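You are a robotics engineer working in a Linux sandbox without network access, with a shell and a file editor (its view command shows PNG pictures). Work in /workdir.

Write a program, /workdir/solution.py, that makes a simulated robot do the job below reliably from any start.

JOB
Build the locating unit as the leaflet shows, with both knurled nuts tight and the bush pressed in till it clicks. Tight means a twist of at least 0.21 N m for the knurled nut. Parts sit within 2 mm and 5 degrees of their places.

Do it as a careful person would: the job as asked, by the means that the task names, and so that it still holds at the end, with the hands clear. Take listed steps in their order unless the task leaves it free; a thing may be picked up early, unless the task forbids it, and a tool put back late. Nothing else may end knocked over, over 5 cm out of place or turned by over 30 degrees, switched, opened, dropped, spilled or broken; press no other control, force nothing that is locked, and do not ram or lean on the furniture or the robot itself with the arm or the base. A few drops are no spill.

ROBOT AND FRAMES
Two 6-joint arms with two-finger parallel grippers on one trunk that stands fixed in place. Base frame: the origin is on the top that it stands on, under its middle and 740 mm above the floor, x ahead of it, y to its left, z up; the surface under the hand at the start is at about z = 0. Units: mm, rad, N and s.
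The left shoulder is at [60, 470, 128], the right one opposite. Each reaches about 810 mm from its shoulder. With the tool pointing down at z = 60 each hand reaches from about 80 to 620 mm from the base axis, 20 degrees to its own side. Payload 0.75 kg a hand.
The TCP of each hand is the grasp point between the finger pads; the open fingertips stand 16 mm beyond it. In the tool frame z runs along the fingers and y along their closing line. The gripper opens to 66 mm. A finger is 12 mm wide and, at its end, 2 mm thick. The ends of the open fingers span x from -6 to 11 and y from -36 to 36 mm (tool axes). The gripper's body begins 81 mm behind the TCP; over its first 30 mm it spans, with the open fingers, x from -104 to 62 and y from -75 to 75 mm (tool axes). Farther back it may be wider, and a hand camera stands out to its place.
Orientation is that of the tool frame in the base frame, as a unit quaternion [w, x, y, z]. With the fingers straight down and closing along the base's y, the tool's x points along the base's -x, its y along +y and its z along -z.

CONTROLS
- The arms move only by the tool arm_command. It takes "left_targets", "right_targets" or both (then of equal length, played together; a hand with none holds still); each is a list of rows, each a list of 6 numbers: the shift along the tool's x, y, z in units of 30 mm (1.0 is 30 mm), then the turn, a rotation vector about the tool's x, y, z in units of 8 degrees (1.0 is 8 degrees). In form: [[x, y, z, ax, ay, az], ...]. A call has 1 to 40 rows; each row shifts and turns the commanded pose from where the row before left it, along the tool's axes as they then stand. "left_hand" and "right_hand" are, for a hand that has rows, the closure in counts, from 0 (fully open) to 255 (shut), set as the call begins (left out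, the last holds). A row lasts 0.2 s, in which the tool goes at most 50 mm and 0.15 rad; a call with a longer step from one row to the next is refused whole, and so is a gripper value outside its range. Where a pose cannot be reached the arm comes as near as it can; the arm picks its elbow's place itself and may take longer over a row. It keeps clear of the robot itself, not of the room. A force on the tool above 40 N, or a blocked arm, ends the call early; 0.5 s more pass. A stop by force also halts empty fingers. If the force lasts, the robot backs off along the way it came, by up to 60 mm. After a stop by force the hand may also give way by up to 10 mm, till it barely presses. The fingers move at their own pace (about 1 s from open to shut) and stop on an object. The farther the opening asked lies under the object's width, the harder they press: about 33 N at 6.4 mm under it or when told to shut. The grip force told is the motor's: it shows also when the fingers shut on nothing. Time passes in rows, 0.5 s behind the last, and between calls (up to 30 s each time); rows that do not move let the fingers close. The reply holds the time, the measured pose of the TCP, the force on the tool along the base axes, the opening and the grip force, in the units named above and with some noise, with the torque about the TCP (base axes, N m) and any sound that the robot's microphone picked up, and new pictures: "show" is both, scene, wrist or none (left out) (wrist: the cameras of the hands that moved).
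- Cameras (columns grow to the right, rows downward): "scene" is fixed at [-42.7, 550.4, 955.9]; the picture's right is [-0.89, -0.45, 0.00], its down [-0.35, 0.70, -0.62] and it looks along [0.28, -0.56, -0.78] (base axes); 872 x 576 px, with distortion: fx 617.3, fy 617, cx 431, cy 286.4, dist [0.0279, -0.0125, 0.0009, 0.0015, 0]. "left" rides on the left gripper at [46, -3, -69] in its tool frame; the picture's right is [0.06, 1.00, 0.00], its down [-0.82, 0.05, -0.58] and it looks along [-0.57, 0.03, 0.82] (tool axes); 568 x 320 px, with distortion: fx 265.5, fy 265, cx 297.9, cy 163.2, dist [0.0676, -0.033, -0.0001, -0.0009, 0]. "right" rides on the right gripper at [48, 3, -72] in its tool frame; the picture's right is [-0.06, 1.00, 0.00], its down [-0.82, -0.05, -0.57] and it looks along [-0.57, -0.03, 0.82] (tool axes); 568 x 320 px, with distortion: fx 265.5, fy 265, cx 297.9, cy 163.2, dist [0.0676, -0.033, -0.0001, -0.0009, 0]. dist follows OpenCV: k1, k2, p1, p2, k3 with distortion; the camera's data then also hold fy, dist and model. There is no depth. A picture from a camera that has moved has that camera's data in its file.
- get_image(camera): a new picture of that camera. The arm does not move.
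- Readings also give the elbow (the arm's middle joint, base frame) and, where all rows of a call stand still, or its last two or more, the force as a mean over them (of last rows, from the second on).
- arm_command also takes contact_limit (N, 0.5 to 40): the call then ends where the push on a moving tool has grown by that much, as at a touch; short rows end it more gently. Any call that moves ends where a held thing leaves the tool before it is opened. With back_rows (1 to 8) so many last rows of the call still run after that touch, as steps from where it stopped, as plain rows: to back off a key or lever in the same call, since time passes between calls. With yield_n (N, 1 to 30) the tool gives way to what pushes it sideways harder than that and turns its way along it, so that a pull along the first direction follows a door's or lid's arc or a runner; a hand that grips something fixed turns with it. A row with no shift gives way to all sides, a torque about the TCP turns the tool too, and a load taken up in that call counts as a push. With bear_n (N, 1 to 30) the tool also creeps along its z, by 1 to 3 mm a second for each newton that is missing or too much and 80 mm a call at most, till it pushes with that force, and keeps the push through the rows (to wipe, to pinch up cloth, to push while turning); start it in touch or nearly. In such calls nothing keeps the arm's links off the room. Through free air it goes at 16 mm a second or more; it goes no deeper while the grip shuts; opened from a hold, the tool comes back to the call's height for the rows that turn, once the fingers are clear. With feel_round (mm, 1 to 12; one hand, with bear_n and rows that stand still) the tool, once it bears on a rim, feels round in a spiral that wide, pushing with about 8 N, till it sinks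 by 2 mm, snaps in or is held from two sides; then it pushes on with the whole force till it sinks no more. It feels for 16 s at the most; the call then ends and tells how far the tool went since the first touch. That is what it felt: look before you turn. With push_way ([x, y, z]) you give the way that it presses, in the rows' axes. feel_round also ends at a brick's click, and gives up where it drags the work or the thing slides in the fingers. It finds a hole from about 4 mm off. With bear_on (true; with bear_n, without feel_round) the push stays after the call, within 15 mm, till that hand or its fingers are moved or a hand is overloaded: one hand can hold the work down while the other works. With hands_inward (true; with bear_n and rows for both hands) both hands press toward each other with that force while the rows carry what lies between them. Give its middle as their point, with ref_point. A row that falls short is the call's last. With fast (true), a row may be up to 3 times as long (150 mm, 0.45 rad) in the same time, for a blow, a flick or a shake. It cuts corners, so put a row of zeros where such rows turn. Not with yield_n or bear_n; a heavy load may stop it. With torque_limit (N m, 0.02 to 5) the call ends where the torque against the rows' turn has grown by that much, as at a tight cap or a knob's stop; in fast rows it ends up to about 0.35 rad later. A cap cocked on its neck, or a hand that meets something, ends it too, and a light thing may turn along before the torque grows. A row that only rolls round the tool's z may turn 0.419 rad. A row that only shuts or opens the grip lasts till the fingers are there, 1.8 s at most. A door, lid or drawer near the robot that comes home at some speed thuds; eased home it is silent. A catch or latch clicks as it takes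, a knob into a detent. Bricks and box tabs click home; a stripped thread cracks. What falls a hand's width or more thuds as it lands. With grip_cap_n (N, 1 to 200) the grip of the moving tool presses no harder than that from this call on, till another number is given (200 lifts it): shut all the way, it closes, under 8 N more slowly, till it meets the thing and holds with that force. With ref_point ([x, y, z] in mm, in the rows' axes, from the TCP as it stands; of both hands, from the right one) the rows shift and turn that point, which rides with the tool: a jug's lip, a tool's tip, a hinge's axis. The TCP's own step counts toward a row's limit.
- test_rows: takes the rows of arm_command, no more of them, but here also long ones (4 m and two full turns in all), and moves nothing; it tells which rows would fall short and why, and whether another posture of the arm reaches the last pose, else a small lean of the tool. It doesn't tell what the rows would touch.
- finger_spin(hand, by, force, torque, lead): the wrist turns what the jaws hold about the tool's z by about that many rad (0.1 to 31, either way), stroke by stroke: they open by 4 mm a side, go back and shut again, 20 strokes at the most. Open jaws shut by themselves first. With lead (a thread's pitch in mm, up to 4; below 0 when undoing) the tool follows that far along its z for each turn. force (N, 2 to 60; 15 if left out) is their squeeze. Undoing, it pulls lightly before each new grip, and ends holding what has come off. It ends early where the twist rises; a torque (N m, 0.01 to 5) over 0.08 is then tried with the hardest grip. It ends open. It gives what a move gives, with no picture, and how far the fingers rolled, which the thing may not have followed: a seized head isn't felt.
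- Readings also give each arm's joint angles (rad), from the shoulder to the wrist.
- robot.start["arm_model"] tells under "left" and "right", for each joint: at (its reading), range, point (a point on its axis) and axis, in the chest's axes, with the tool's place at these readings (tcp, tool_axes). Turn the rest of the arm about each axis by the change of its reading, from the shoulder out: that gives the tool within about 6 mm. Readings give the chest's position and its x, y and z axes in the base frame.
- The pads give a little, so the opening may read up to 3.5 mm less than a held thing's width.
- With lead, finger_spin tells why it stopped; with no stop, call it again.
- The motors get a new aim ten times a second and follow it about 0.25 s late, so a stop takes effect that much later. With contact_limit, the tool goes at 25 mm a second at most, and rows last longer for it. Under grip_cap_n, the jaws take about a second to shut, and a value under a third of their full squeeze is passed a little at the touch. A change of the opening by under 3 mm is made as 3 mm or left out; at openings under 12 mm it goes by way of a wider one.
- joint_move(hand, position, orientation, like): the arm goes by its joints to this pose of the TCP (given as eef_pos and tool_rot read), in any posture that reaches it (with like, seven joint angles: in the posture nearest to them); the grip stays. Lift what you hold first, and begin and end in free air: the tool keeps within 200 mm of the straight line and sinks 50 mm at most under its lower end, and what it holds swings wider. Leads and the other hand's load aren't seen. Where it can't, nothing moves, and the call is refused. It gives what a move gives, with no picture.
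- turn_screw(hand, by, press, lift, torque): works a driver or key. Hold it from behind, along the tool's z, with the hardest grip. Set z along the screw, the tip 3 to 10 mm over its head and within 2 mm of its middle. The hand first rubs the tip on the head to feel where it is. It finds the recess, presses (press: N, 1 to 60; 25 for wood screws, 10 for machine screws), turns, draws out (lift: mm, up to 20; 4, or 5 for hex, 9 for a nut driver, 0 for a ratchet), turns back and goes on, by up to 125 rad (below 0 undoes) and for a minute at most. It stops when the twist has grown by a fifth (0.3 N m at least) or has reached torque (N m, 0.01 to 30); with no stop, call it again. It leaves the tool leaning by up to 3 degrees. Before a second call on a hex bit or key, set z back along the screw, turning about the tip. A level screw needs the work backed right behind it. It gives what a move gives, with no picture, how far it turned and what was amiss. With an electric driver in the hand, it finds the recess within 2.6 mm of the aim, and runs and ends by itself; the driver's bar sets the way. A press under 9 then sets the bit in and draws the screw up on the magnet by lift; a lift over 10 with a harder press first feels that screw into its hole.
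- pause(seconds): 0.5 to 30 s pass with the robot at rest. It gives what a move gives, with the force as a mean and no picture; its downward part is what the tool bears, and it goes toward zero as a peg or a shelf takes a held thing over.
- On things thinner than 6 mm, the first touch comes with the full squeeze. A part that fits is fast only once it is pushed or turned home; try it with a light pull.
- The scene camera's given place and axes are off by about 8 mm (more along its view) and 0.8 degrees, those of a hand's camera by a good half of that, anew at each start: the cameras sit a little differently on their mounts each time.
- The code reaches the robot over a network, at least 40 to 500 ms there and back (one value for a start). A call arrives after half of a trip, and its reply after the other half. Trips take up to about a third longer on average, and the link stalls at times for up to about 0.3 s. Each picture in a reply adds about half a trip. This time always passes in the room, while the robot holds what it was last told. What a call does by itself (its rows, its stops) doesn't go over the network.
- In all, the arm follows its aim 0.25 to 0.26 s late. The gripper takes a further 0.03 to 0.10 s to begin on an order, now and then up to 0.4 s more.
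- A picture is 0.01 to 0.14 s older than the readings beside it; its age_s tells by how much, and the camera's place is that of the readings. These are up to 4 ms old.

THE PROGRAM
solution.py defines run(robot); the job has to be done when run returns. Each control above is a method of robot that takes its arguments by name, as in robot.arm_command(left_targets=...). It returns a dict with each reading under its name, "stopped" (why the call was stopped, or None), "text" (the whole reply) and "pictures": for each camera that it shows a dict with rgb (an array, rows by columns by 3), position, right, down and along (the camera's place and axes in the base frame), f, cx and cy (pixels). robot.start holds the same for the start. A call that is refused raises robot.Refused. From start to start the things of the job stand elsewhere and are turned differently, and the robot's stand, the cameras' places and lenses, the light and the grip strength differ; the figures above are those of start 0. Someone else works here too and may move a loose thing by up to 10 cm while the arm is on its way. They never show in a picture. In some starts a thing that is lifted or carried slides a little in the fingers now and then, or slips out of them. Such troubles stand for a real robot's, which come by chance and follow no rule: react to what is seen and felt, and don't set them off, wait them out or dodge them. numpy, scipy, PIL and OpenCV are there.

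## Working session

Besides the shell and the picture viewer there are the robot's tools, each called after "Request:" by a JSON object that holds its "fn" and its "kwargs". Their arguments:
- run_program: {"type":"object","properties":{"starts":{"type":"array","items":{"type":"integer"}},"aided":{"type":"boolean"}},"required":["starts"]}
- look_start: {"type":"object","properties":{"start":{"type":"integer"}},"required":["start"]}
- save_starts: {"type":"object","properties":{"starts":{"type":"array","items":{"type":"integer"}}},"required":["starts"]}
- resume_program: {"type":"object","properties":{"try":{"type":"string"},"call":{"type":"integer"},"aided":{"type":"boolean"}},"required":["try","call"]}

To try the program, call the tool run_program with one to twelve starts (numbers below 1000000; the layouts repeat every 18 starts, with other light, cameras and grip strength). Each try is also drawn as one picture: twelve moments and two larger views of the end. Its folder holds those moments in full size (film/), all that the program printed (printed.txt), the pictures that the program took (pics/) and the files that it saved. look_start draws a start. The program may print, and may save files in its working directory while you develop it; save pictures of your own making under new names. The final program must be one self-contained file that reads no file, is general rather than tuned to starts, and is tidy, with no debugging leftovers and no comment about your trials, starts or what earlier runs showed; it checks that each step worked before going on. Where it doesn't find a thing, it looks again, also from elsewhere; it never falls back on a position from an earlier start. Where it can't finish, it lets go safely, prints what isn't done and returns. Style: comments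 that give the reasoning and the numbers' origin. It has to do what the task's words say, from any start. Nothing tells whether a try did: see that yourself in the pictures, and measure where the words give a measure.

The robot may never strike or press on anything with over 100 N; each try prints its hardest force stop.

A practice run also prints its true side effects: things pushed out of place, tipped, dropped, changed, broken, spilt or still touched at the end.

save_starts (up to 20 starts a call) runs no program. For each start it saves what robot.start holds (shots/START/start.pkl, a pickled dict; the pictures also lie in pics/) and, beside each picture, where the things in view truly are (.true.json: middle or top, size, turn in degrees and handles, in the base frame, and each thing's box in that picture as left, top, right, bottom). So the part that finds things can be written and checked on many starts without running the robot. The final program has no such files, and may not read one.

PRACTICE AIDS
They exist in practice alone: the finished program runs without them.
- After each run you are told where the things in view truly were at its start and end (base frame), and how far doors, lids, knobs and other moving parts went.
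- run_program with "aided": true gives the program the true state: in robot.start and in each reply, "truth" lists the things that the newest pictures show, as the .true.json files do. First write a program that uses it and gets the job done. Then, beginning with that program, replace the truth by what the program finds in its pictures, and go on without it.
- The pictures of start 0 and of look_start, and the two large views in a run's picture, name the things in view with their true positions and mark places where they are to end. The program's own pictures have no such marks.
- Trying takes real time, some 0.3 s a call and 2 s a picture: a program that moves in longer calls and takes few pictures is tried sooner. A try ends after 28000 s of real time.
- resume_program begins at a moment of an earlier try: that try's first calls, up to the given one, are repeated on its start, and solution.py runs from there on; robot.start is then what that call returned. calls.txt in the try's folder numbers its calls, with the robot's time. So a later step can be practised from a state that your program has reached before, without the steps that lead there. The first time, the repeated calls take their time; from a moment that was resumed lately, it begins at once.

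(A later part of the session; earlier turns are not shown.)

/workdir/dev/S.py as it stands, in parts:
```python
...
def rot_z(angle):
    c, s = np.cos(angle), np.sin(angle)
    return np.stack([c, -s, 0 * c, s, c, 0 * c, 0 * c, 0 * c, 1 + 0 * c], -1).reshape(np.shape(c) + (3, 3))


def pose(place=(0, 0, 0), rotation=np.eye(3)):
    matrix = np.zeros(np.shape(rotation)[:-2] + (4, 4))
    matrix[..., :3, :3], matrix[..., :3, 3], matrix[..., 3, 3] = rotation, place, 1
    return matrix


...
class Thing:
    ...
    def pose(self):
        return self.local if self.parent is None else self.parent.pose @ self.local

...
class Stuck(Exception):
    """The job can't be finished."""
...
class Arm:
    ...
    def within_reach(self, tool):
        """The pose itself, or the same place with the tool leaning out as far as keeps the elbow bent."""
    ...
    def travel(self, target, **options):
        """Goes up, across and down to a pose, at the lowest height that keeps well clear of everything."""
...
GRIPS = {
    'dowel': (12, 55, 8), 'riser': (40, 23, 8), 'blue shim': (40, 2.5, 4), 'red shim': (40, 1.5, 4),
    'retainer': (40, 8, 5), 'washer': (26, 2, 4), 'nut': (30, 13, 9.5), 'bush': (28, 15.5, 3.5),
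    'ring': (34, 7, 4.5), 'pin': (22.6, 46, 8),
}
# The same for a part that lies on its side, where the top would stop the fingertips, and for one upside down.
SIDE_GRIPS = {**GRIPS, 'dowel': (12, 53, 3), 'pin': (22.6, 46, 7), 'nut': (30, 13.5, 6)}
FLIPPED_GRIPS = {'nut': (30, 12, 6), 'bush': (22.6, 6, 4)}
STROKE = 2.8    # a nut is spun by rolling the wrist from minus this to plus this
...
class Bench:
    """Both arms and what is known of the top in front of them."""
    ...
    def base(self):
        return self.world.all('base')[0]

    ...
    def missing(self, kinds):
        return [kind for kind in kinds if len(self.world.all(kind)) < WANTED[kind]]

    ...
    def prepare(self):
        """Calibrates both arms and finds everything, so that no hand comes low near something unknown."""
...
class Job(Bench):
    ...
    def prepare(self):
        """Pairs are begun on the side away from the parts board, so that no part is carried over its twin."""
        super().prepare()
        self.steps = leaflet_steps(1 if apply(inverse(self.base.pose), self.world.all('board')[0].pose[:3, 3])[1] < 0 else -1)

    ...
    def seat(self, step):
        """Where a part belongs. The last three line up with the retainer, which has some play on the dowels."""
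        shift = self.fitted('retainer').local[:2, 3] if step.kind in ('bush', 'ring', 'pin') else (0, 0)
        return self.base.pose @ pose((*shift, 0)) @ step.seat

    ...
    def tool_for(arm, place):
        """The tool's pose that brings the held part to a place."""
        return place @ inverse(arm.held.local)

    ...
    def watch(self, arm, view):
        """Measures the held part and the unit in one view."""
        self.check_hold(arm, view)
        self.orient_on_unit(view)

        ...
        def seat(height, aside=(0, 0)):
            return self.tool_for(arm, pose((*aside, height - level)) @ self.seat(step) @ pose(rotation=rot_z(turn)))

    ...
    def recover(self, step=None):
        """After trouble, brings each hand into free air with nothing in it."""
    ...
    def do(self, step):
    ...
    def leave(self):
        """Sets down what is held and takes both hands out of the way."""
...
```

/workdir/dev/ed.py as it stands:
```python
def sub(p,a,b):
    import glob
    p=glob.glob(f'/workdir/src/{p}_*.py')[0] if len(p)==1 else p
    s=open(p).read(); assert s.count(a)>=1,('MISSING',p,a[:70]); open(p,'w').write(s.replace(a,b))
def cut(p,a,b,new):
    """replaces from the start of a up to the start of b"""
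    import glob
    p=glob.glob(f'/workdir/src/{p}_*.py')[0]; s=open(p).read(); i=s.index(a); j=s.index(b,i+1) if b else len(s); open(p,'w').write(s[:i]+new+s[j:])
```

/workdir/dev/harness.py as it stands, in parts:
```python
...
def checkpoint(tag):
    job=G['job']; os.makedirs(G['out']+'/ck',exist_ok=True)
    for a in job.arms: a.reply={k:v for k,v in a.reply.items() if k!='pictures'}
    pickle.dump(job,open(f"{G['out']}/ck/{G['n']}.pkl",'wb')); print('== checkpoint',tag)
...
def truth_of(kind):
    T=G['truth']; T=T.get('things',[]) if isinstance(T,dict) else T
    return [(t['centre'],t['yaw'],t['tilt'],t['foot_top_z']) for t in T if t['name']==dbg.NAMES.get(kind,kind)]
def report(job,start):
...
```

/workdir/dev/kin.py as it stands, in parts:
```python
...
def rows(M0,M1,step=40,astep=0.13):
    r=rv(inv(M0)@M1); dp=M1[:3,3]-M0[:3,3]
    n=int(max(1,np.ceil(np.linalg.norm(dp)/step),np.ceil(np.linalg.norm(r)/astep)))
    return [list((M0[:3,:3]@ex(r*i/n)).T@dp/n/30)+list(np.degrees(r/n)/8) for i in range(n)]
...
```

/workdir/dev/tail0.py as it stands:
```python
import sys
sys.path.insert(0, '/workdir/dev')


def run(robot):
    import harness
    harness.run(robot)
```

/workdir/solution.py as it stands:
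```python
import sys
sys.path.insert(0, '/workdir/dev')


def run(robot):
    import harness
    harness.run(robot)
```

```bash
cd /workdir; pkill -f mkdata; export OMP_NUM_THREADS=1 OPENBLAS_NUM_THREADS=1; export PYTHONPATH=$PYTHONPATH:/workdir/dev
python - <<'E'
from ed import *
sub('f',"""# The same for a part that lies on its side, where the top would stop the fingertips, and for one upside down.
SIDE_GRIPS = {**GRIPS, 'dowel': (12, 53, 3), 'pin': (22.6, 46, 7), 'nut': (30, 13.5, 6)}
FLIPPED_GRIPS = {'nut': (30, 12, 6), 'bush': (22.6, 6, 4)}""",
"""# The same for a part that lies on its side, where the top would stop the fingertips.
SIDE_GRIPS = {**GRIPS, 'dowel': (12, 53, 3), 'pin': (22.6, 46, 7), 'nut': (30, 13.5, 6)}
# And for one upside down. The bush is taken near its end, as a leaning finger's corner dips 9 mm toward the flange.
FLIPPED_GRIPS = {'nut': (30, 12, 6), 'bush': (22.6, 2, 4)}""")
E
cp dev/cfg.py dev/cfg_drops.py
cat > dev/cfg_zoo.py <<'E'
import S, numpy as np, traceback
KINDS=['bush','retainer','riser','bush','ring','pin','bush']
def MAXCALLS(start): return 420
class Reached(Exception): pass
def install(H):
    use=S.Bench.use
    def _use(s,arm):
        if H.G['n']>MAXCALLS(H.G.get('start')): raise S.Stuck('call limit of the harness')
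        return use(s,arm)
    S.Bench.use=_use
    S.Job.seat=lambda s,step: s.base.pose@step.seat
    S.Job.doubt_ring=lambda s,step: None
    def insert(s,arm,step,turn):
        tool=s.tool_for(arm,S.pose((0,0,step.entry+35-step.seat[2,3]))@s.seat(step)@S.pose(rotation=S.rot_z(turn)))
        H.G['armed']=H.G.get('want_drop')
        s.watch(arm,arm.travel(arm.within_reach(tool),look=True))
        H.G['armed']=False
        raise Reached()
    S.Job.insert=insert
class Dropper:
    """opens the fingers at a random row of a carry"""
    def __init__(s,H,robot): s.H,s.r,s.rng=H,robot,np.random.default_rng(H.G['start']+1000); s.start,s.Refused=robot.start,robot.Refused
    def __getattr__(s,n): return getattr(s.r,n)
    def __reduce__(s): return (type(None),())
    def arm_command(s,**k):
        h='left' if 'left_targets' in k else 'right'; job=s.H.G['job']; arm=job.arms[h=='right']; rows=k[h+'_targets']
        if arm.held and s.H.G.get('armed') and len(rows)>9:
            s.H.G['armed']=s.H.G['want_drop']=False
            n=int(s.rng.integers(2,max(3,int(len(rows)*0.55))))
            for_=dict(show='none')
            s.r.arm_command(**{h+'_targets':rows[:n]},show='none')
            s.r.arm_command(**{h+'_targets':rows[n:n+2],h+'_hand':int(max(0,255*(1-(arm.width+7)/66.4)))},show='none')
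            r=s.r.arm_command(**{h+'_targets':[[0]*6],h+'_hand':255},show='both')
            s.H.print('FORCED DROP',arm.held.kind,'row',n,'of',len(rows),'at',r[h+'_eef_pos'],s.H.truth_of(arm.held.kind))
            return dict(r,stopped='forced drop')
        return s.r.arm_command(**k)
def main(H,robot):
    robot=Dropper(H,robot); job=S.Job(robot); dead=set()
    try:
        job.prepare(); H.report(job,H.G['start']); H.print('prepared at %.0f s'%H.G['t'],job.missing(S.WANTED))
        for kind in KINDS:
            if kind in dead: continue
            step=next(s for s in job.steps if s.kind==kind); H.checkpoint(kind); H.G['want_drop']=True; n0=H.G['n']
            try: job.do(step)
            except Reached: H.print('ZOO OK',kind,'calls',H.G['n']-n0,'dropped' if not H.G['want_drop'] else 'NOT dropped',H.truth_of(kind))
            except S.Stuck as e:
                H.print('ZOO FAIL',kind,e,H.truth_of(kind)); dead.add(kind)
                if 'limit' in str(e): raise
            H.G['armed']=H.G['want_drop']=False
            try: job.recover()
            except S.Trouble as e:
                H.print('ZOO recover',e); job.recover()
    except (S.Trouble,S.Stuck) as e: H.print('STOPPED',e)
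    job.leave()
E
cp dev/cfg_zoo.py dev/cfg.py; cat build.sh; cat dev/mock.py | head -70
```

```text
#!/bin/bash
# build.sh: joins src/*.py into dev/S.py and (without the "# dbg" lines) solution.py; "build.sh dev" puts the dev harness into solution.py instead
cd /workdir; cat src/[a-z]_*.py > dev/S.py
grep -v '# dbg$' dev/S.py > dev/clean.py
if [ -n "$1" ]; then cp dev/tail0.py solution.py; else cp dev/clean.py solution.py; fi
python -c "import ast;ast.parse(open('dev/S.py').read());ast.parse(open('dev/clean.py').read())"
"""dry run of the job logic with a perfect arm and stubbed vision: mock.py [-v] layouts..."""
import sys,time,types,traceback; sys.path.insert(0,'/workdir/dev')
import S; from dbg import *
from scipy.spatial.transform import Rotation as Rot
BASE={0:(339,-50),1:(357,94),2:(293,126),3:(300,-60),4:(255,37),5:(286,110),6:(322,61),7:(320,-20),8:(350,-50),9:(185,111),10:(240,35),11:(289,39),12:(327,29),13:(340,-51),14:(254,63),15:(338,44),16:(296,92),17:(343,66)}
V='-v' in sys.argv
class Robot:
    Refused=type('Refused',(Exception,),{})
    def __init__(s,i):
        s.start=pickle.load(open(f'/workdir/shots/{i}/start.pkl','rb')); s.r={k:v for k,v in s.start.items() if k not in('pictures',)}; s.t=0; s.strokes=0; s.low=1e9; s.tests=0; s.calls=0
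        s.C={h:S.pose(s.r[h+'_eef_pos'],S.quaternion_matrix(s.r[h+'_tool_rot'])) for h in S.HANDS}
    def reply(s,h):
        C=s.C[h]; s.calls+=1; s.r[h+'_eef_pos']=list(C[:3,3]); s.r[h+'_tool_rot']=list(np.roll(Rot.from_matrix(C[:3,:3]).as_quat(),1))
        return dict(s.r,stopped=None,text='',pictures={},time_s=s.t)
    def test_rows(s,**k):
        h='left' if 'left_targets' in k else 'right'; C=s.C[h]; s.tests+=1
        for row in k[h+'_targets']: C=S.moved(C,np.array(row)*S.ROW)
        sol=S.Solids([S.cylinder(95,0,130,*S.SHOULDER[h][:2])]); G=S.gripper_points(66)
        return dict(text='would fall short' if (sol.distance(S.apply(C,G[:,:3]))-G[:,3]).min()<0 else 'ok')
    def joint_move(s,hand,position,orientation,like): s.t+=1; return s.reply(hand)
    def arm_command(s,**k):
        h='left' if 'left_targets' in k else 'right'; arm=s.job.arms[h=='right']; W=s.job.world; heard=None
        if h+'_hand' in k:
            s.r[h+'_width']=66.4*(1-k[h+'_hand']/255)
            if k[h+'_hand']==255:
                near=min((t for t in W.things if t.kind in S.GRIPS),key=lambda t:np.linalg.norm(S.apply(t.pose,(0,0,S.GRIPS[t.kind][1]))-S.apply(s.C[h],(0,0,10))))
                s.r[h+'_width']=S.GRIPS[near.kind][0]-.8
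        for row in k[h+'_targets']:
            assert np.linalg.norm(row[:3])*30<50 and (np.linalg.norm(row[3:])*8*S.DEG<.15 or np.abs(row[:5]).max()<1e-4),row
            s.C[h]=S.moved(s.C[h],np.array(row)*np.repeat([30,8*S.DEG],3)); s.t+=.2
            q=S.joints_for(h,s.C[h]); e=S.ease(h,q)
            if e<-.03: s.bad.add((s.kind,h,'ease %.2f'%e,tuple(q.round(1).tolist())))
        s.t+=.8; tw=0
        if 'torque_limit' in k: s.strokes+=1
        if s.strokes>=6 and len(k[h+'_targets'])==2: s.strokes+=.1
        if s.strokes>7:
            tw=.5
            if k.get(h+'_hand',255)<255: s.strokes=0
        s.r[h+'_wrist_torque']=list(-tw*s.C[h][:3,2]); r=s.reply(h)
        if s.kind=='bush' and abs(s.r[h+'_width']-19.5)<1 and s.C[h][2,3]<80: r['heard']='snap'
        return r
def dry(i):
    R=Robot(i); R.bad=set(); job=R.job=S.Job(R); W=job.world; T=truths(i); R.kind='prepare'; W.bare[(S.GRID[...,0]>0)&(S.GRID[...,0]<600)]=True
    def put(k,x,y,z,yaw): return W.put(S.Thing(k),S.pose((x,y,z),S.rot_z(yaw*S.DEG)),S.spread(1,1,.1,.1))
    put('base',*BASE[i],0,0); t=T.get('leaflet',[dict(centre=(650,-25),yaw=-90)])[0]; put('leaflet',t['centre'][0]-18,t['centre'][1],0,t['yaw']+90)
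    for k in S.WANTED:
        if k not in('base','leaflet'):
            for t in T.get(NAMES.get(k,k),[]):
                th=put(k,*t['centre'][:2],t['foot_top_z'][0],t['yaw'])
                if 'shim' in k: W.put(S.Thing('rails'),S.raised(th.pose,-20),np.zeros(6))
    miss=job.missing(S.WANTED)
    for k in miss:
        while job.missing([k]): W.put(S.Thing(k),S.pose((W.all('red shim')[0].pose[:3,3]+W.all('blue shim')[0].pose[:3,3])/2,W.all('red shim')[0].pose[:3,:3]),S.spread(1,1,.1,.1))
    for t in W.things: t.credit=1 if t.kind in ("base","board") else 3
    W.put(S.Thing("wall"),np.eye(4),np.zeros(6),W.all("base")[0])
    job.prepare(); out=[]
    for step in job.steps:
        R.kind=step.kind; t0=time.process_time(); lines.clear()
        try: job.do(step)
        except S.Stuck as e: out.append(f'FAILED {e} {lines[-1:]}'); step.done=True; step.part=step.part or W.loose([step.kind])[0]; continue
        out.append(step.kind[:3]+':'+'>'.join(l.split(': ')[1][0].upper()+l.split('lean ')[1].split(',')[0]+'/'+l.split('cost ')[1][:3]+('' if 'shift 0' in l else 's'+l.split('shift ')[1][:3]) if 'lean' in l else '!'+l for l in lines if not l.startswith('   '))+('(%.0fs)'%(time.process_time()-t0))*(time.process_time()-t0>6))
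    R.kind='end'
    job.leave()
    print(i,'%.0fs %d calls %d tests'%(R.t,R.calls,R.tests),miss or '',' '.join(out),list(R.bad)[:3])
lines=[]
def pr(*a):
    lines.append(' '.join(map(str,a)))
    if V: print(*a)
S.print=pr
S.Arm._friction=lambda s,q:(np.zeros(6),np.zeros(6))
```

```bash
cd /workdir; ./build.sh dev; cp dev/S.py runs/026_S.py; cp dev/cfg.py runs/026_cfg.py
```

```text
(no output)
```

Request:
{"fn": "run_program", "kwargs": {"starts": [6,7,8,9,10,11,12,13,14,15,16,17], "aided": true}}

```text
start 6: the program ran to its end; ended at 2317 s after 423 calls; force stops 0; side effects: none; picture: runs/026_start6/film.png
truly, at the start (base frame, mm): riser block middle [414.0, 297.0, 15.0], turned 159.0 degrees; blue shim middle [528.0, 429.0, 23.0], turned -92.0 degrees; red shim middle [378.0, 435.0, 22.0], turned -92.0 degrees; pin retainer middle [188.0, -77.0, 7.0], turned 116.0 degrees; dowel middle [394.0, -111.0, 38.0], turned 93.0 degrees; thick washer middle [402.0, -295.0, 36.0], turned 93.0 degrees; dowel middle [397.0, -171.0, 38.0], turned 93.0 degrees; thick washer middle [328.0, -299.0, 36.0], turned 93.0 degrees; rest ring middle [171.0, -212.0, 6.0], turned -179.0 degrees; bullet nose pin middle [470.0, -102.0, 37.0], turned -72.0 degrees; knurled nut middle [318.0, -104.0, 32.0], turned 93.0 degrees; knurled nut middle [322.0, -169.0, 32.0], turned 93.0 degrees; pin bush middle [325.0, -234.0, 31.0], turned 93.0 degrees; parts board middle [358.0, -197.0, 19.0], turned -87.0 degrees; leaflet middle [632.0, 3.0, 133.0], turned -86.0 degrees; green shim middle [453.0, 432.0, 22.0], turned -92.0 degrees
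truly, at the end (base frame, mm): riser block middle [338.0, 234.0, 15.0], turned 90.0 degrees; blue shim middle [528.0, 429.0, 23.0], turned -92.0 degrees; red shim middle [378.0, 435.0, 22.0], turned -92.0 degrees; pin retainer middle [189.0, 211.0, 7.0], turned 90.0 degrees; dowel middle [395.0, -106.0, 38.0], turned 92.0 degrees; thick washer middle [402.0, -291.0, 36.0], turned 92.0 degrees; dowel middle [398.0, -166.0, 38.0], turned 92.0 degrees; thick washer middle [327.0, -294.0, 36.0], turned 92.0 degrees; rest ring middle [213.0, 36.0, 16.0], turned -180.0 degrees; bullet nose pin middle [463.0, -2.0, 12.0], turned -56.0 degrees; knurled nut middle [320.0, -99.0, 32.0], turned 92.0 degrees; knurled nut middle [323.0, -164.0, 32.0], turned 92.0 degrees; pin bush middle [210.0, 59.0, 13.0], turned 12.0 degrees; green shim middle [453.0, 432.0, 22.0], turned -92.0 degrees; shim rest middle [453.0, 432.0, 10.0], turned -92.0 degrees
[57] prepared at 283 s []
[69] FORCED DROP bush row 10 of 35 at [311.0, -130.1, 169.1] [([255.0, -126.0, 13.0], 122.0, 76, [-8.0, 33.0])]
[69] bush: the right arm was stopped: forced drop
[84] ZOO OK bush calls 27 dropped [([341.0, 49.0, 121.0], -129.0, 2, [112.0, 130.0])]
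[102] FORCED DROP retainer row 6 of 28 at [268.2, 3.3, 110.0] [([246.0, -10.0, 7.0], 108.0, 0, [0.0, 14.0])]
[102] retainer: the right arm was stopped: forced drop
[117] ZOO OK retainer calls 26 dropped [([339.0, 51.0, 124.0], 90.0, 1, [116.0, 131.0])]
[134] FORCED DROP riser row 3 of 15 at [412.9, 173.6, 111.1] [([421.0, 222.0, 15.0], 151.0, 0, [0.0, 30.0])]
[134] riser: the left arm was stopped: forced drop
[148] ZOO OK riser calls 25 dropped [([340.0, 50.0, 137.0], 90.0, 1, [121.0, 153.0])]
[173] FORCED DROP bush row 14 of 40 at [252.8, 53.9, 92.6] [([219.0, 32.0, 9.0], -70.0, 180, [0.0, 17.0])]
[173] bush: the right arm was stopped: forced drop
[205] ZOO OK bush calls 51 dropped [([338.0, 52.0, 120.0], -132.0, 2, [110.0, 129.0])]
[223] FORCED DROP ring row 12 of 32 at [287.5, -37.2, 161.1] [([271.0, -125.0, 16.0], -78.0, 90, [-4.0, 37.0])]
[223] ring: the right arm was stopped: forced drop
[231] ring: it is not where it was
[253] ZOO OK ring calls 42 dropped [([340.0, 50.0, 117.0], -15.0, 179, [111.0, 123.0])]
[271] FORCED DROP pin row 4 of 20 at [415.2, -17.6, 142.0] [([463.0, -2.0, 12.0], -56.0, 90, [-1.0, 24.0])]
[271] pin: the right arm was stopped: forced drop
[277] pin: no hand can take it as it seems to lie
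[287] pin: no hand can take it as it seems to lie
[297] pin: no hand can take it as it seems to lie
[311] pin: no hand can take it as it seems to lie
[321] pin: no hand can take it as it seems to lie
[326] pin: no hand can take it as it seems to lie
[336] pin: no hand can take it as it seems to lie
[346] pin: no hand can take it as it seems to lie
[366] pin: no hand can take it as it seems to lie
[373] pin: no hand can take it as it seems to lie
[383] pin: no hand can take it as it seems to lie
[393] pin: no hand can take it as it seems to lie
[403] pin: no hand can take it as it seems to lie
[413] pin: no hand can take it as it seems to lie
[422] ZOO FAIL pin call limit of the harness [([463.0, -2.0, 12.0], -56.0, 90, [-1.0, 24.0])]
[422] STOPPED call limit of the harness
[423] cpu 882 s

start 7: the program ran to its end; ended at 1808 s after 424 calls; force stops 1, the hardest at 40 N; side effects: none; picture: runs/026_start7/film.png
truly, at the start (base frame, mm): riser block middle [225.0, 150.0, 15.0], turned 11.0 degrees; blue shim middle [347.0, 271.0, 23.0], turned -97.0 degrees; red shim middle [198.0, 289.0, 22.0], turned -97.0 degrees; pin retainer middle [448.0, 136.0, 7.0], turned -116.0 degrees; dowel middle [491.0, -212.0, 38.0], turned 89.0 degrees; thick washer middle [487.0, -397.0, 36.0], turned 89.0 degrees; dowel middle [490.0, -272.0, 38.0], turned 89.0 degrees; thick washer middle [412.0, -395.0, 36.0], turned 89.0 degrees; rest ring middle [120.0, 10.0, 6.0], turned 57.0 degrees; bullet nose pin middle [405.0, -117.0, 37.0], turned 10.0 degrees; knurled nut middle [416.0, -200.0, 32.0], turned 89.0 degrees; knurled nut middle [415.0, -265.0, 32.0], turned 89.0 degrees; pin bush middle [413.0, -330.0, 31.0], turned 89.0 degrees; green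 shim middle [272.0, 280.0, 22.0], turned -97.0 degrees; shim rest middle [272.0, 280.0, 10.0], turned -97.0 degrees; parts board middle [449.0, -296.0, 19.0], turned -91.0 degrees
truly, at the end (base frame, mm): riser block middle [244.0, 82.0, 20.0], turned 45.0 degrees; blue shim middle [347.0, 271.0, 23.0], turned -97.0 degrees; red shim middle [198.0, 289.0, 22.0], turned -97.0 degrees; pin retainer middle [510.0, 282.0, 7.0], turned 90.0 degrees; dowel middle [491.0, -212.0, 38.0], turned 89.0 degrees; thick washer middle [487.0, -397.0, 36.0], turned 89.0 degrees; dowel middle [490.0, -272.0, 38.0], turned 89.0 degrees; thick washer middle [412.0, -395.0, 36.0], turned 89.0 degrees; rest ring middle [264.0, -30.0, 6.0], turned 39.0 degrees; bullet nose pin middle [175.0, -56.0, 11.0], turned -15.0 degrees; knurled nut middle [416.0, -200.0, 32.0], turned 89.0 degrees; knurled nut middle [415.0, -265.0, 32.0], turned 89.0 degrees; pin bush middle [239.0, -74.0, 9.0], turned -41.0 degrees; green shim middle [272.0, 280.0, 22.0], turned -97.0 degrees; shim rest middle [272.0, 280.0, 10.0], turned -97.0 degrees
[50] prepared at 259 s []
[62] FORCED DROP bush row 2 of 17 at [423.1, -228.3, 114.1] [([425.0, -289.0, 34.0], 63.0, 78, [16.0, 53.0])]
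[62] bush: the right arm was stopped: forced drop
[80] ZOO OK bush calls 30 dropped [([341.0, -51.0, 117.0], -105.0, 1, [108.0, 126.0])]
[98] FORCED DROP retainer row 3 of 40 at [413.4, 120.0, 102.1] [([419.0, 128.0, 7.0], -104.0, 0, [0.0, 14.0])]
[98] retainer: the left arm was stopped: forced drop
[112] ZOO OK retainer calls 26 dropped [([339.0, -49.0, 127.0], 90.0, 1, [119.0, 135.0])]
[129] FORCED DROP riser row 9 of 25 at [311.3, 6.7, 165.3] [([245.0, 74.0, 20.0], 55.0, 90, [0.0, 40.0])]
[129] riser: the left arm was stopped: forced drop
[263] ZOO FAIL riser a riser was not found [([245.0, 74.0, 20.0], 55.0, 90, [0.0, 40.0])]
[279] FORCED DROP bush row 12 of 28 at [230.0, -60.4, 83.6] [([207.0, -59.0, 13.0], -104.0, 76, [-3.0, 28.0])]
[279] bush: the right arm was stopped: forced drop
[309] ZOO OK bush calls 44 dropped [([340.0, -50.0, 117.0], -167.0, 1, [108.0, 126.0])]
[326] FORCED DROP ring row 7 of 20 at [270.6, -16.1, 104.3] [([244.0, -2.0, 6.0], 51.0, 0, [0.0, 12.0])]
[326] ring: the right arm was stopped: forced drop
[340] ZOO OK ring calls 25 dropped [([340.0, -49.0, 120.0], 71.0, 0, [114.0, 126.0])]
[345] ZOO recover the right arm was stopped: stopped in row 1 (right hand): the force on the tool passed its limit at 40 N (the readings are from after the stop); the commanded pose is now the measured one
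[359] FORCED DROP pin row 5 of 13 at [365.1, -68.1, 160.2] [([369.0, -74.0, 61.0], 17.0, 0, [24.0, 98.0])]
[359] pin: the right arm was stopped: forced drop
[373] ZOO OK pin calls 25 dropped [([339.0, -49.0, 158.0], 27.0, 0, [121.0, 195.0])]
[406] FORCED DROP bush row 3 of 34 at [219.1, -88.1, 68.9] [([217.0, -64.0, 9.0], -48.0, 0, [0.0, 17.0])]
[406] bush: the right arm was stopped: forced drop
[418] bush: the fingers have not closed on it
[421] ZOO FAIL bush call limit of the harness [([239.0, -74.0, 9.0], -41.0, 0, [0.0, 17.0])]
[421] STOPPED call limit of the harness
[424] cpu 152 s

start 8: the program ran to its end; ended at 2218 s after 385 calls; force stops 0; side effects: none; picture: runs/026_start8/film.png
truly, at the start (base frame, mm): riser block middle [182.0, -8.0, 15.0], turned -15.0 degrees; blue shim middle [332.0, 285.0, 23.0], turned -113.0 degrees; red shim middle [194.0, 343.0, 22.0], turned -113.0 degrees; pin retainer middle [222.0, 119.0, 7.0], turned -165.0 degrees; dowel middle [416.0, -290.0, 38.0], turned 82.0 degrees; thick washer middle [391.0, -474.0, 36.0], turned 82.0 degrees; dowel middle [408.0, -350.0, 38.0], turned 82.0 degrees; thick washer middle [317.0, -464.0, 36.0], turned 82.0 degrees; rest ring middle [220.0, -120.0, 6.0], turned -2.0 degrees; bullet nose pin middle [496.0, -288.0, 37.0], turned -62.0 degrees; knurled nut middle [343.0, -270.0, 32.0], turned 82.0 degrees; knurled nut middle [334.0, -335.0, 32.0], turned 82.0 degrees; pin bush middle [325.0, -399.0, 31.0], turned 82.0 degrees; parts board middle [365.0, -369.0, 19.0], turned -98.0 degrees; green shim middle [263.0, 314.0, 22.0], turned -113.0 degrees; shim rest middle [263.0, 314.0, 10.0], turned -113.0 degrees
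truly, at the end (base frame, mm): riser block middle [616.0, -311.0, 15.0], turned 120.0 degrees; blue shim middle [332.0, 285.0, 23.0], turned -113.0 degrees; red shim middle [194.0, 343.0, 22.0], turned -113.0 degrees; pin retainer middle [216.0, 136.0, 7.0], turned -90.0 degrees; dowel middle [416.0, -290.0, 38.0], turned 82.0 degrees; thick washer middle [391.0, -474.0, 36.0], turned 82.0 degrees; dowel middle [408.0, -350.0, 38.0], turned 82.0 degrees; thick washer middle [317.0, -464.0, 36.0], turned 82.0 degrees; rest ring middle [215.0, -112.0, 6.0], turned -16.0 degrees; bullet nose pin middle [384.0, -158.0, 12.0], turned 112.0 degrees; knurled nut middle [343.0, -270.0, 32.0], turned 82.0 degrees; knurled nut middle [334.0, -335.0, 32.0], turned 82.0 degrees; pin bush middle [239.0, -36.0, 9.0], turned -157.0 degrees; parts board middle [365.0, -369.0, 19.0], turned -98.0 degrees; green shim middle [263.0, 314.0, 22.0], turned -113.0 degrees; shim rest middle [263.0, 314.0, 10.0], turned -113.0 degrees
[72] prepared at 374 s []
[84] FORCED DROP bush row 5 of 20 at [385.5, -253.1, 131.1] [([372.0, -298.0, 31.0], 111.0, 0, [22.0, 39.0])]
[84] bush: the right arm was stopped: forced drop
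[98] ZOO OK bush calls 26 dropped [([340.0, -49.0, 119.0], -179.0, 1, [110.0, 128.0])]
[116] FORCED DROP retainer row 4 of 31 at [243.7, 97.4, 142.1] [([233.0, 106.0, 7.0], -154.0, 0, [0.0, 14.0])]
[116] retainer: the left arm was stopped: forced drop
[130] ZOO OK retainer calls 26 dropped [([341.0, -48.0, 127.0], -90.0, 1, [119.0, 135.0])]
[148] FORCED DROP riser row 6 of 22 at [218.5, -81.5, 159.7] [([214.0, -79.0, 15.0], 6.0, 0, [0.0, 30.0])]
[148] riser: the right arm was stopped: forced drop
[162] ZOO OK riser calls 26 dropped [([341.0, -48.0, 136.0], 90.0, 1, [120.0, 151.0])]
[181] FORCED DROP bush row 9 of 21 at [260.3, -165.2, 121.5] []
[181] bush: the right arm was stopped: forced drop
[195] ZOO OK bush calls 26 dropped [([340.0, -50.0, 118.0], -146.0, 1, [109.0, 127.0])]
[212] FORCED DROP ring row 4 of 12 at [288.8, -61.5, 106.4] [([182.0, -93.0, 6.0], -6.0, 0, [0.0, 12.0])]
[212] ring: the right arm was stopped: forced drop
[227] ZOO OK ring calls 26 dropped [([340.0, -48.0, 121.0], -16.0, 0, [115.0, 127.0])]
[244] FORCED DROP pin row 4 of 23 at [377.9, -198.2, 191.2] [([384.0, -158.0, 12.0], 112.0, 90, [-5.0, 28.0])]
[244] pin: the right arm was stopped: forced drop
[366] ZOO FAIL pin a pin was not found [([384.0, -158.0, 12.0], 112.0, 90, [-5.0, 28.0])]
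[376] ZOO OK bush calls 10 NOT dropped [([339.0, -49.0, 120.0], -156.0, 0, [111.0, 128.0])]
[385] cpu 727 s

start 9: the program ran to its end; ended at 864 s after 250 calls; force stops 0; side effects: none; picture: runs/026_start9/film.png
truly, at the start (base frame, mm): riser block middle [51.0, 216.0, 15.0], turned 48.0 degrees; blue shim middle [371.0, 452.0, 23.0], turned -113.0 degrees; red shim middle [234.0, 511.0, 22.0], turned -113.0 degrees; pin retainer middle [234.0, 309.0, 7.0], turned 128.0 degrees; dowel middle [263.0, -80.0, 38.0], turned 94.0 degrees; thick washer middle [275.0, -264.0, 36.0], turned 94.0 degrees; dowel middle [267.0, -140.0, 38.0], turned 94.0 degrees; thick washer middle [200.0, -269.0, 36.0], turned 94.0 degrees; rest ring middle [362.0, -294.0, 6.0], turned -65.0 degrees; bullet nose pin middle [9.0, -85.0, 37.0], turned -129.0 degrees; knurled nut middle [188.0, -75.0, 32.0], turned 94.0 degrees; knurled nut middle [192.0, -140.0, 32.0], turned 94.0 degrees; pin bush middle [196.0, -204.0, 31.0], turned 94.0 degrees; leaflet middle [485.0, 57.0, 133.0], turned -86.0 degrees; parts board middle [229.0, -167.0, 19.0], turned -86.0 degrees; green shim middle [302.0, 481.0, 22.0], turned -113.0 degrees
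truly, at the end (base frame, mm): riser block middle [357.0, 638.0, 15.0], turned 90.0 degrees; blue shim middle [371.0, 452.0, 23.0], turned -113.0 degrees; red shim middle [234.0, 511.0, 22.0], turned -113.0 degrees; pin retainer middle [507.0, 389.0, 7.0], turned -61.0 degrees; dowel middle [263.0, -80.0, 38.0], turned 94.0 degrees; thick washer middle [275.0, -264.0, 36.0], turned 94.0 degrees; dowel middle [267.0, -140.0, 38.0], turned 94.0 degrees; thick washer middle [200.0, -269.0, 36.0], turned 94.0 degrees; rest ring middle [333.0, 13.0, 6.0], turned -133.0 degrees; bullet nose pin middle [307.0, 187.0, 37.0], turned -115.0 degrees; knurled nut middle [187.0, -74.0, 32.0], turned 94.0 degrees; knurled nut middle [192.0, -140.0, 32.0], turned 94.0 degrees; pin bush middle [308.0, 113.0, 9.0], turned 134.0 degrees; green shim middle [302.0, 481.0, 22.0], turned -113.0 degrees; shim rest middle [302.0, 481.0, 10.0], turned -113.0 degrees; calculator middle [520.0, 570.0, 10.0], turned -78.0 degrees
[51] prepared at 260 s []
[62] FORCED DROP bush row 11 of 29 at [191.3, -47.1, 164.9] [([229.0, -120.0, 31.0], -136.0, 0, [22.0, 39.0])]
[62] bush: the right arm was stopped: forced drop
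[77] ZOO OK bush calls 26 dropped [([190.0, 100.0, 119.0], 154.0, 2, [110.0, 128.0])]
[95] FORCED DROP retainer row 2 of 14 at [242.9, 288.7, 117.1] [([234.0, 310.0, 7.0], 128.0, 0, [0.0, 14.0])]
[95] retainer: the left arm was stopped: forced drop
[110] ZOO OK retainer calls 27 dropped [([189.0, 101.0, 128.0], -90.0, 0, [121.0, 136.0])]
[127] FORCED DROP riser row 3 of 10 at [136.6, 145.9, 120.0] [([85.0, 194.0, 15.0], 64.0, 0, [0.0, 30.0])]
[127] riser: the left arm was stopped: forced drop
[141] ZOO OK riser calls 25 dropped [([191.0, 100.0, 137.0], 90.0, 0, [121.0, 152.0])]
[156] ZOO OK bush calls 9 NOT dropped [([190.0, 98.0, 120.0], 144.0, 1, [111.0, 129.0])]
[174] FORCED DROP ring row 6 of 30 at [305.5, -168.1, 130.5] [([368.0, -198.0, 6.0], -72.0, 180, [0.0, 12.0])]
[174] ring: the right arm was stopped: forced drop
[188] ZOO OK ring calls 26 dropped [([190.0, 99.0, 123.0], -133.0, 178, [116.0, 129.0])]
[206] FORCED DROP pin row 5 of 26 at [72.5, -48.9, 179.8] [([89.0, -95.0, 12.0], 20.0, 90, [-5.0, 28.0])]
[206] pin: the right arm was stopped: forced drop
[225] ZOO OK pin calls 31 dropped [([191.0, 99.0, 158.0], -85.0, 0, [120.0, 195.0])]
[241] ZOO OK bush calls 11 NOT dropped [([187.0, 100.0, 121.0], 134.0, 1, [112.0, 130.0])]
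[250] cpu 93 s

start 10: the program ran to its end; ended at 1914 s after 342 calls; force stops 0; side effects: none; picture: runs/026_start10/film.png
truly, at the start (base frame, mm): riser block middle [130.0, 194.0, 15.0], turned 124.0 degrees; blue shim middle [417.0, 475.0, 23.0], turned -64.0 degrees; red shim middle [282.0, 408.0, 22.0], turned -64.0 degrees; pin retainer middle [282.0, 242.0, 7.0], turned -34.0 degrees; dowel middle [247.0, -136.0, 38.0], turned 81.0 degrees; thick washer middle [216.0, -318.0, 36.0], turned 81.0 degrees; dowel middle [237.0, -195.0, 38.0], turned 81.0 degrees; thick washer middle [142.0, -306.0, 36.0], turned 81.0 degrees; rest ring middle [-3.0, 117.0, 6.0], turned 91.0 degrees; bullet nose pin middle [413.0, -307.0, 37.0], turned -23.0 degrees; knurled nut middle [175.0, -114.0, 32.0], turned 81.0 degrees; knurled nut middle [164.0, -178.0, 32.0], turned 81.0 degrees; pin bush middle [153.0, -242.0, 31.0], turned 81.0 degrees; parts board middle [193.0, -213.0, 19.0], turned -99.0 degrees; leaflet middle [553.0, -46.0, 133.0], turned -93.0 degrees; folding rule middle [590.0, -400.0, 17.0], turned -84.0 degrees
truly, at the end (base frame, mm): riser block middle [235.0, 243.0, 15.0], turned 89.0 degrees; blue shim middle [417.0, 475.0, 23.0], turned -64.0 degrees; red shim middle [282.0, 408.0, 22.0], turned -64.0 degrees; pin retainer middle [408.0, 270.0, 7.0], turned -91.0 degrees; dowel middle [247.0, -136.0, 38.0], turned 81.0 degrees; thick washer middle [216.0, -319.0, 36.0], turned 81.0 degrees; dowel middle [237.0, -195.0, 38.0], turned 81.0 degrees; thick washer middle [142.0, -306.0, 36.0], turned 81.0 degrees; rest ring middle [111.0, 92.0, 6.0], turned 96.0 degrees; bullet nose pin middle [303.0, -198.0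, 12.0], turned -178.0 degrees; knurled nut middle [174.0, -114.0, 32.0], turned 81.0 degrees; knurled nut middle [164.0, -178.0, 32.0], turned 81.0 degrees; pin bush middle [360.0, 44.0, 9.0], turned -174.0 degrees; green shim middle [350.0, 441.0, 22.0], turned -64.0 degrees; shim rest middle [350.0, 441.0, 10.0], turned -64.0 degrees; calculator middle [570.0, 520.0, 10.0], turned -78.0 degrees
[62] prepared at 324 s []
[74] FORCED DROP bush row 11 of 28 at [218.0, -31.5, 157.1] [([204.0, -69.0, 9.0], -8.0, 0, [0.0, 17.0])]
[74] bush: the right arm was stopped: forced drop
[88] ZOO OK bush calls 26 dropped [([240.0, 49.0, 119.0], -122.0, 1, [110.0, 128.0])]
[106] FORCED DROP retainer row 2 of 13 at [246.7, 233.8, 114.1] [([253.0, 240.0, 7.0], -38.0, 0, [0.0, 14.0])]
[106] retainer: the left arm was stopped: forced drop
[120] ZOO OK retainer calls 26 dropped [([242.0, 51.0, 130.0], -90.0, 0, [122.0, 137.0])]
[137] FORCED DROP riser row 8 of 22 at [159.1, 200.6, 126.9] [([146.0, 206.0, 15.0], 156.0, 0, [0.0, 30.0])]
[137] riser: the left arm was stopped: forced drop
[144] riser: it is not where it was
[157] ZOO OK riser calls 31 dropped [([243.0, 51.0, 133.0], 90.0, 1, [117.0, 150.0])]
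[172] ZOO OK bush calls 9 NOT dropped [([242.0, 49.0, 118.0], -162.0, 1, [110.0, 127.0])]
[189] FORCED DROP ring row 5 of 16 at [81.2, 128.6, 135.4] [([44.0, 128.0, 6.0], 86.0, 0, [0.0, 12.0])]
[189] ring: the left arm was stopped: forced drop
[203] ZOO OK ring calls 25 dropped [([242.0, 51.0, 120.0], 65.0, 0, [114.0, 127.0])]
[211] pin: it is not where it was
[227] FORCED DROP pin row 2 of 40 at [414.3, -246.9, 116.8] [([303.0, -198.0, 12.0], -178.0, 90, [-3.0, 26.0])]
[227] pin: the right arm was stopped: forced drop
[321] ZOO FAIL pin a pin was not found [([303.0, -198.0, 12.0], -178.0, 90, [-3.0, 26.0])]
[333] ZOO OK bush calls 10 NOT dropped [([236.0, 53.0, 118.0], -173.0, 1, [109.0, 127.0])]
[342] cpu 693 s

start 11: the program ran to its end; ended at 2045 s after 428 calls; force stops 0; side effects: none; picture: runs/026_start11/film.png
truly, at the start (base frame, mm): riser block middle [265.0, 217.0, 15.0], turned -26.0 degrees; blue shim middle [354.0, 455.0, 23.0], turned -76.0 degrees; red shim middle [208.0, 419.0, 22.0], turned -76.0 degrees; pin retainer middle [139.0, 59.0, 7.0], turned 136.0 degrees; dowel middle [392.0, -183.0, 38.0], turned 87.0 degrees; thick washer middle [381.0, -367.0, 36.0], turned 87.0 degrees; dowel middle [388.0, -243.0, 38.0], turned 87.0 degrees; thick washer middle [306.0, -363.0, 36.0], turned 87.0 degrees; rest ring middle [418.0, 105.0, 6.0], turned -122.0 degrees; bullet nose pin middle [162.0, -271.0, 37.0], turned -118.0 degrees; knurled nut middle [318.0, -168.0, 32.0], turned 87.0 degrees; knurled nut middle [314.0, -233.0, 32.0], turned 87.0 degrees; pin bush middle [310.0, -298.0, 31.0], turned 87.0 degrees; parts board middle [347.0, -265.0, 19.0], turned -93.0 degrees; leaflet middle [591.0, 37.0, 133.0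], turned -88.0 degrees; folding rule middle [640.0, -400.0, 17.0], turned -84.0 degrees
truly, at the end (base frame, mm): riser block middle [505.0, 366.0, 15.0], turned -90.0 degrees; blue shim middle [354.0, 455.0, 23.0], turned -76.0 degrees; red shim middle [208.0, 419.0, 22.0], turned -76.0 degrees; pin retainer middle [381.0, 290.0, 7.0], turned 90.0 degrees; dowel middle [393.0, -183.0, 38.0], turned 86.0 degrees; thick washer middle [380.0, -368.0, 36.0], turned 86.0 degrees; dowel middle [389.0, -243.0, 38.0], turned 86.0 degrees; thick washer middle [306.0, -363.0, 36.0], turned 86.0 degrees; rest ring middle [410.0, 41.0, 6.0], turned -133.0 degrees; bullet nose pin middle [158.0, 63.0, 11.0], turned 121.0 degrees; knurled nut middle [322.0, -160.0, 32.0], turned 87.0 degrees; knurled nut middle [314.0, -233.0, 32.0], turned 86.0 degrees; pin bush middle [197.0, 65.0, 16.0], turned 4.0 degrees; green shim middle [281.0, 437.0, 22.0], turned -76.0 degrees; shim rest middle [281.0, 437.0, 10.0], turned -76.0 degrees; parts board middle [348.0, -265.0, 19.0], turned -94.0 degrees
[50] prepared at 272 s []
[62] FORCED DROP bush row 6 of 34 at [340.8, -163.3, 120.8] [([373.0, -175.0, 31.0], -155.0, 180, [22.0, 39.0])]
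[62] bush: the right arm was stopped: forced drop
[74] bush: the right arm was stopped: stopped in row 10 (right hand): the held thing left the tool; the commanded pose is now the measured one
[86] bush: the right arm was stopped: stopped in row 9 (right hand): the held thing left the tool; the commanded pose is now the measured one
[116] ZOO OK bush calls 66 dropped [([292.0, 49.0, 120.0], -150.0, 1, [111.0, 129.0])]
[135] FORCED DROP retainer row 4 of 23 at [222.1, 97.7, 165.2] [([182.0, 112.0, 7.0], 115.0, 0, [0.0, 14.0])]
[135] retainer: the left arm was stopped: forced drop
[149] ZOO OK retainer calls 26 dropped [([290.0, 50.0, 127.0], 90.0, 1, [119.0, 135.0])]
[166] FORCED DROP riser row 2 of 14 at [243.6, 219.0, 125.6] [([248.0, 222.0, 15.0], -37.0, 0, [0.0, 30.0])]
[166] riser: the left arm was stopped: forced drop
[180] ZOO OK riser calls 25 dropped [([289.0, 50.0, 137.0], -90.0, 1, [122.0, 153.0])]
[201] FORCED DROP bush row 13 of 40 at [319.8, -17.5, 150.9] [([287.0, -31.0, 33.0], -79.0, 180, [24.0, 41.0])]
[201] bush: the right arm was stopped: forced drop
[230] ZOO OK bush calls 44 dropped [([291.0, 48.0, 118.0], -63.0, 0, [109.0, 127.0])]
[247] ZOO OK ring calls 10 NOT dropped [([292.0, 49.0, 117.0], -133.0, 0, [111.0, 123.0])]
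[266] FORCED DROP pin row 10 of 39 at [221.0, -122.3, 190.8] [([205.0, -64.0, 12.0], 114.0, 90, [-2.0, 25.0])]
[266] pin: the right arm was stopped: forced drop
[307] ZOO OK pin calls 54 dropped [([288.0, 48.0, 161.0], -48.0, 1, [123.0, 198.0])]
[326] FORCED DROP bush row 5 of 38 at [181.5, 70.7, 131.7] [([197.0, 65.0, 16.0], 4.0, 129, [-5.0, 37.0])]
[326] bush: the left arm was stopped: forced drop
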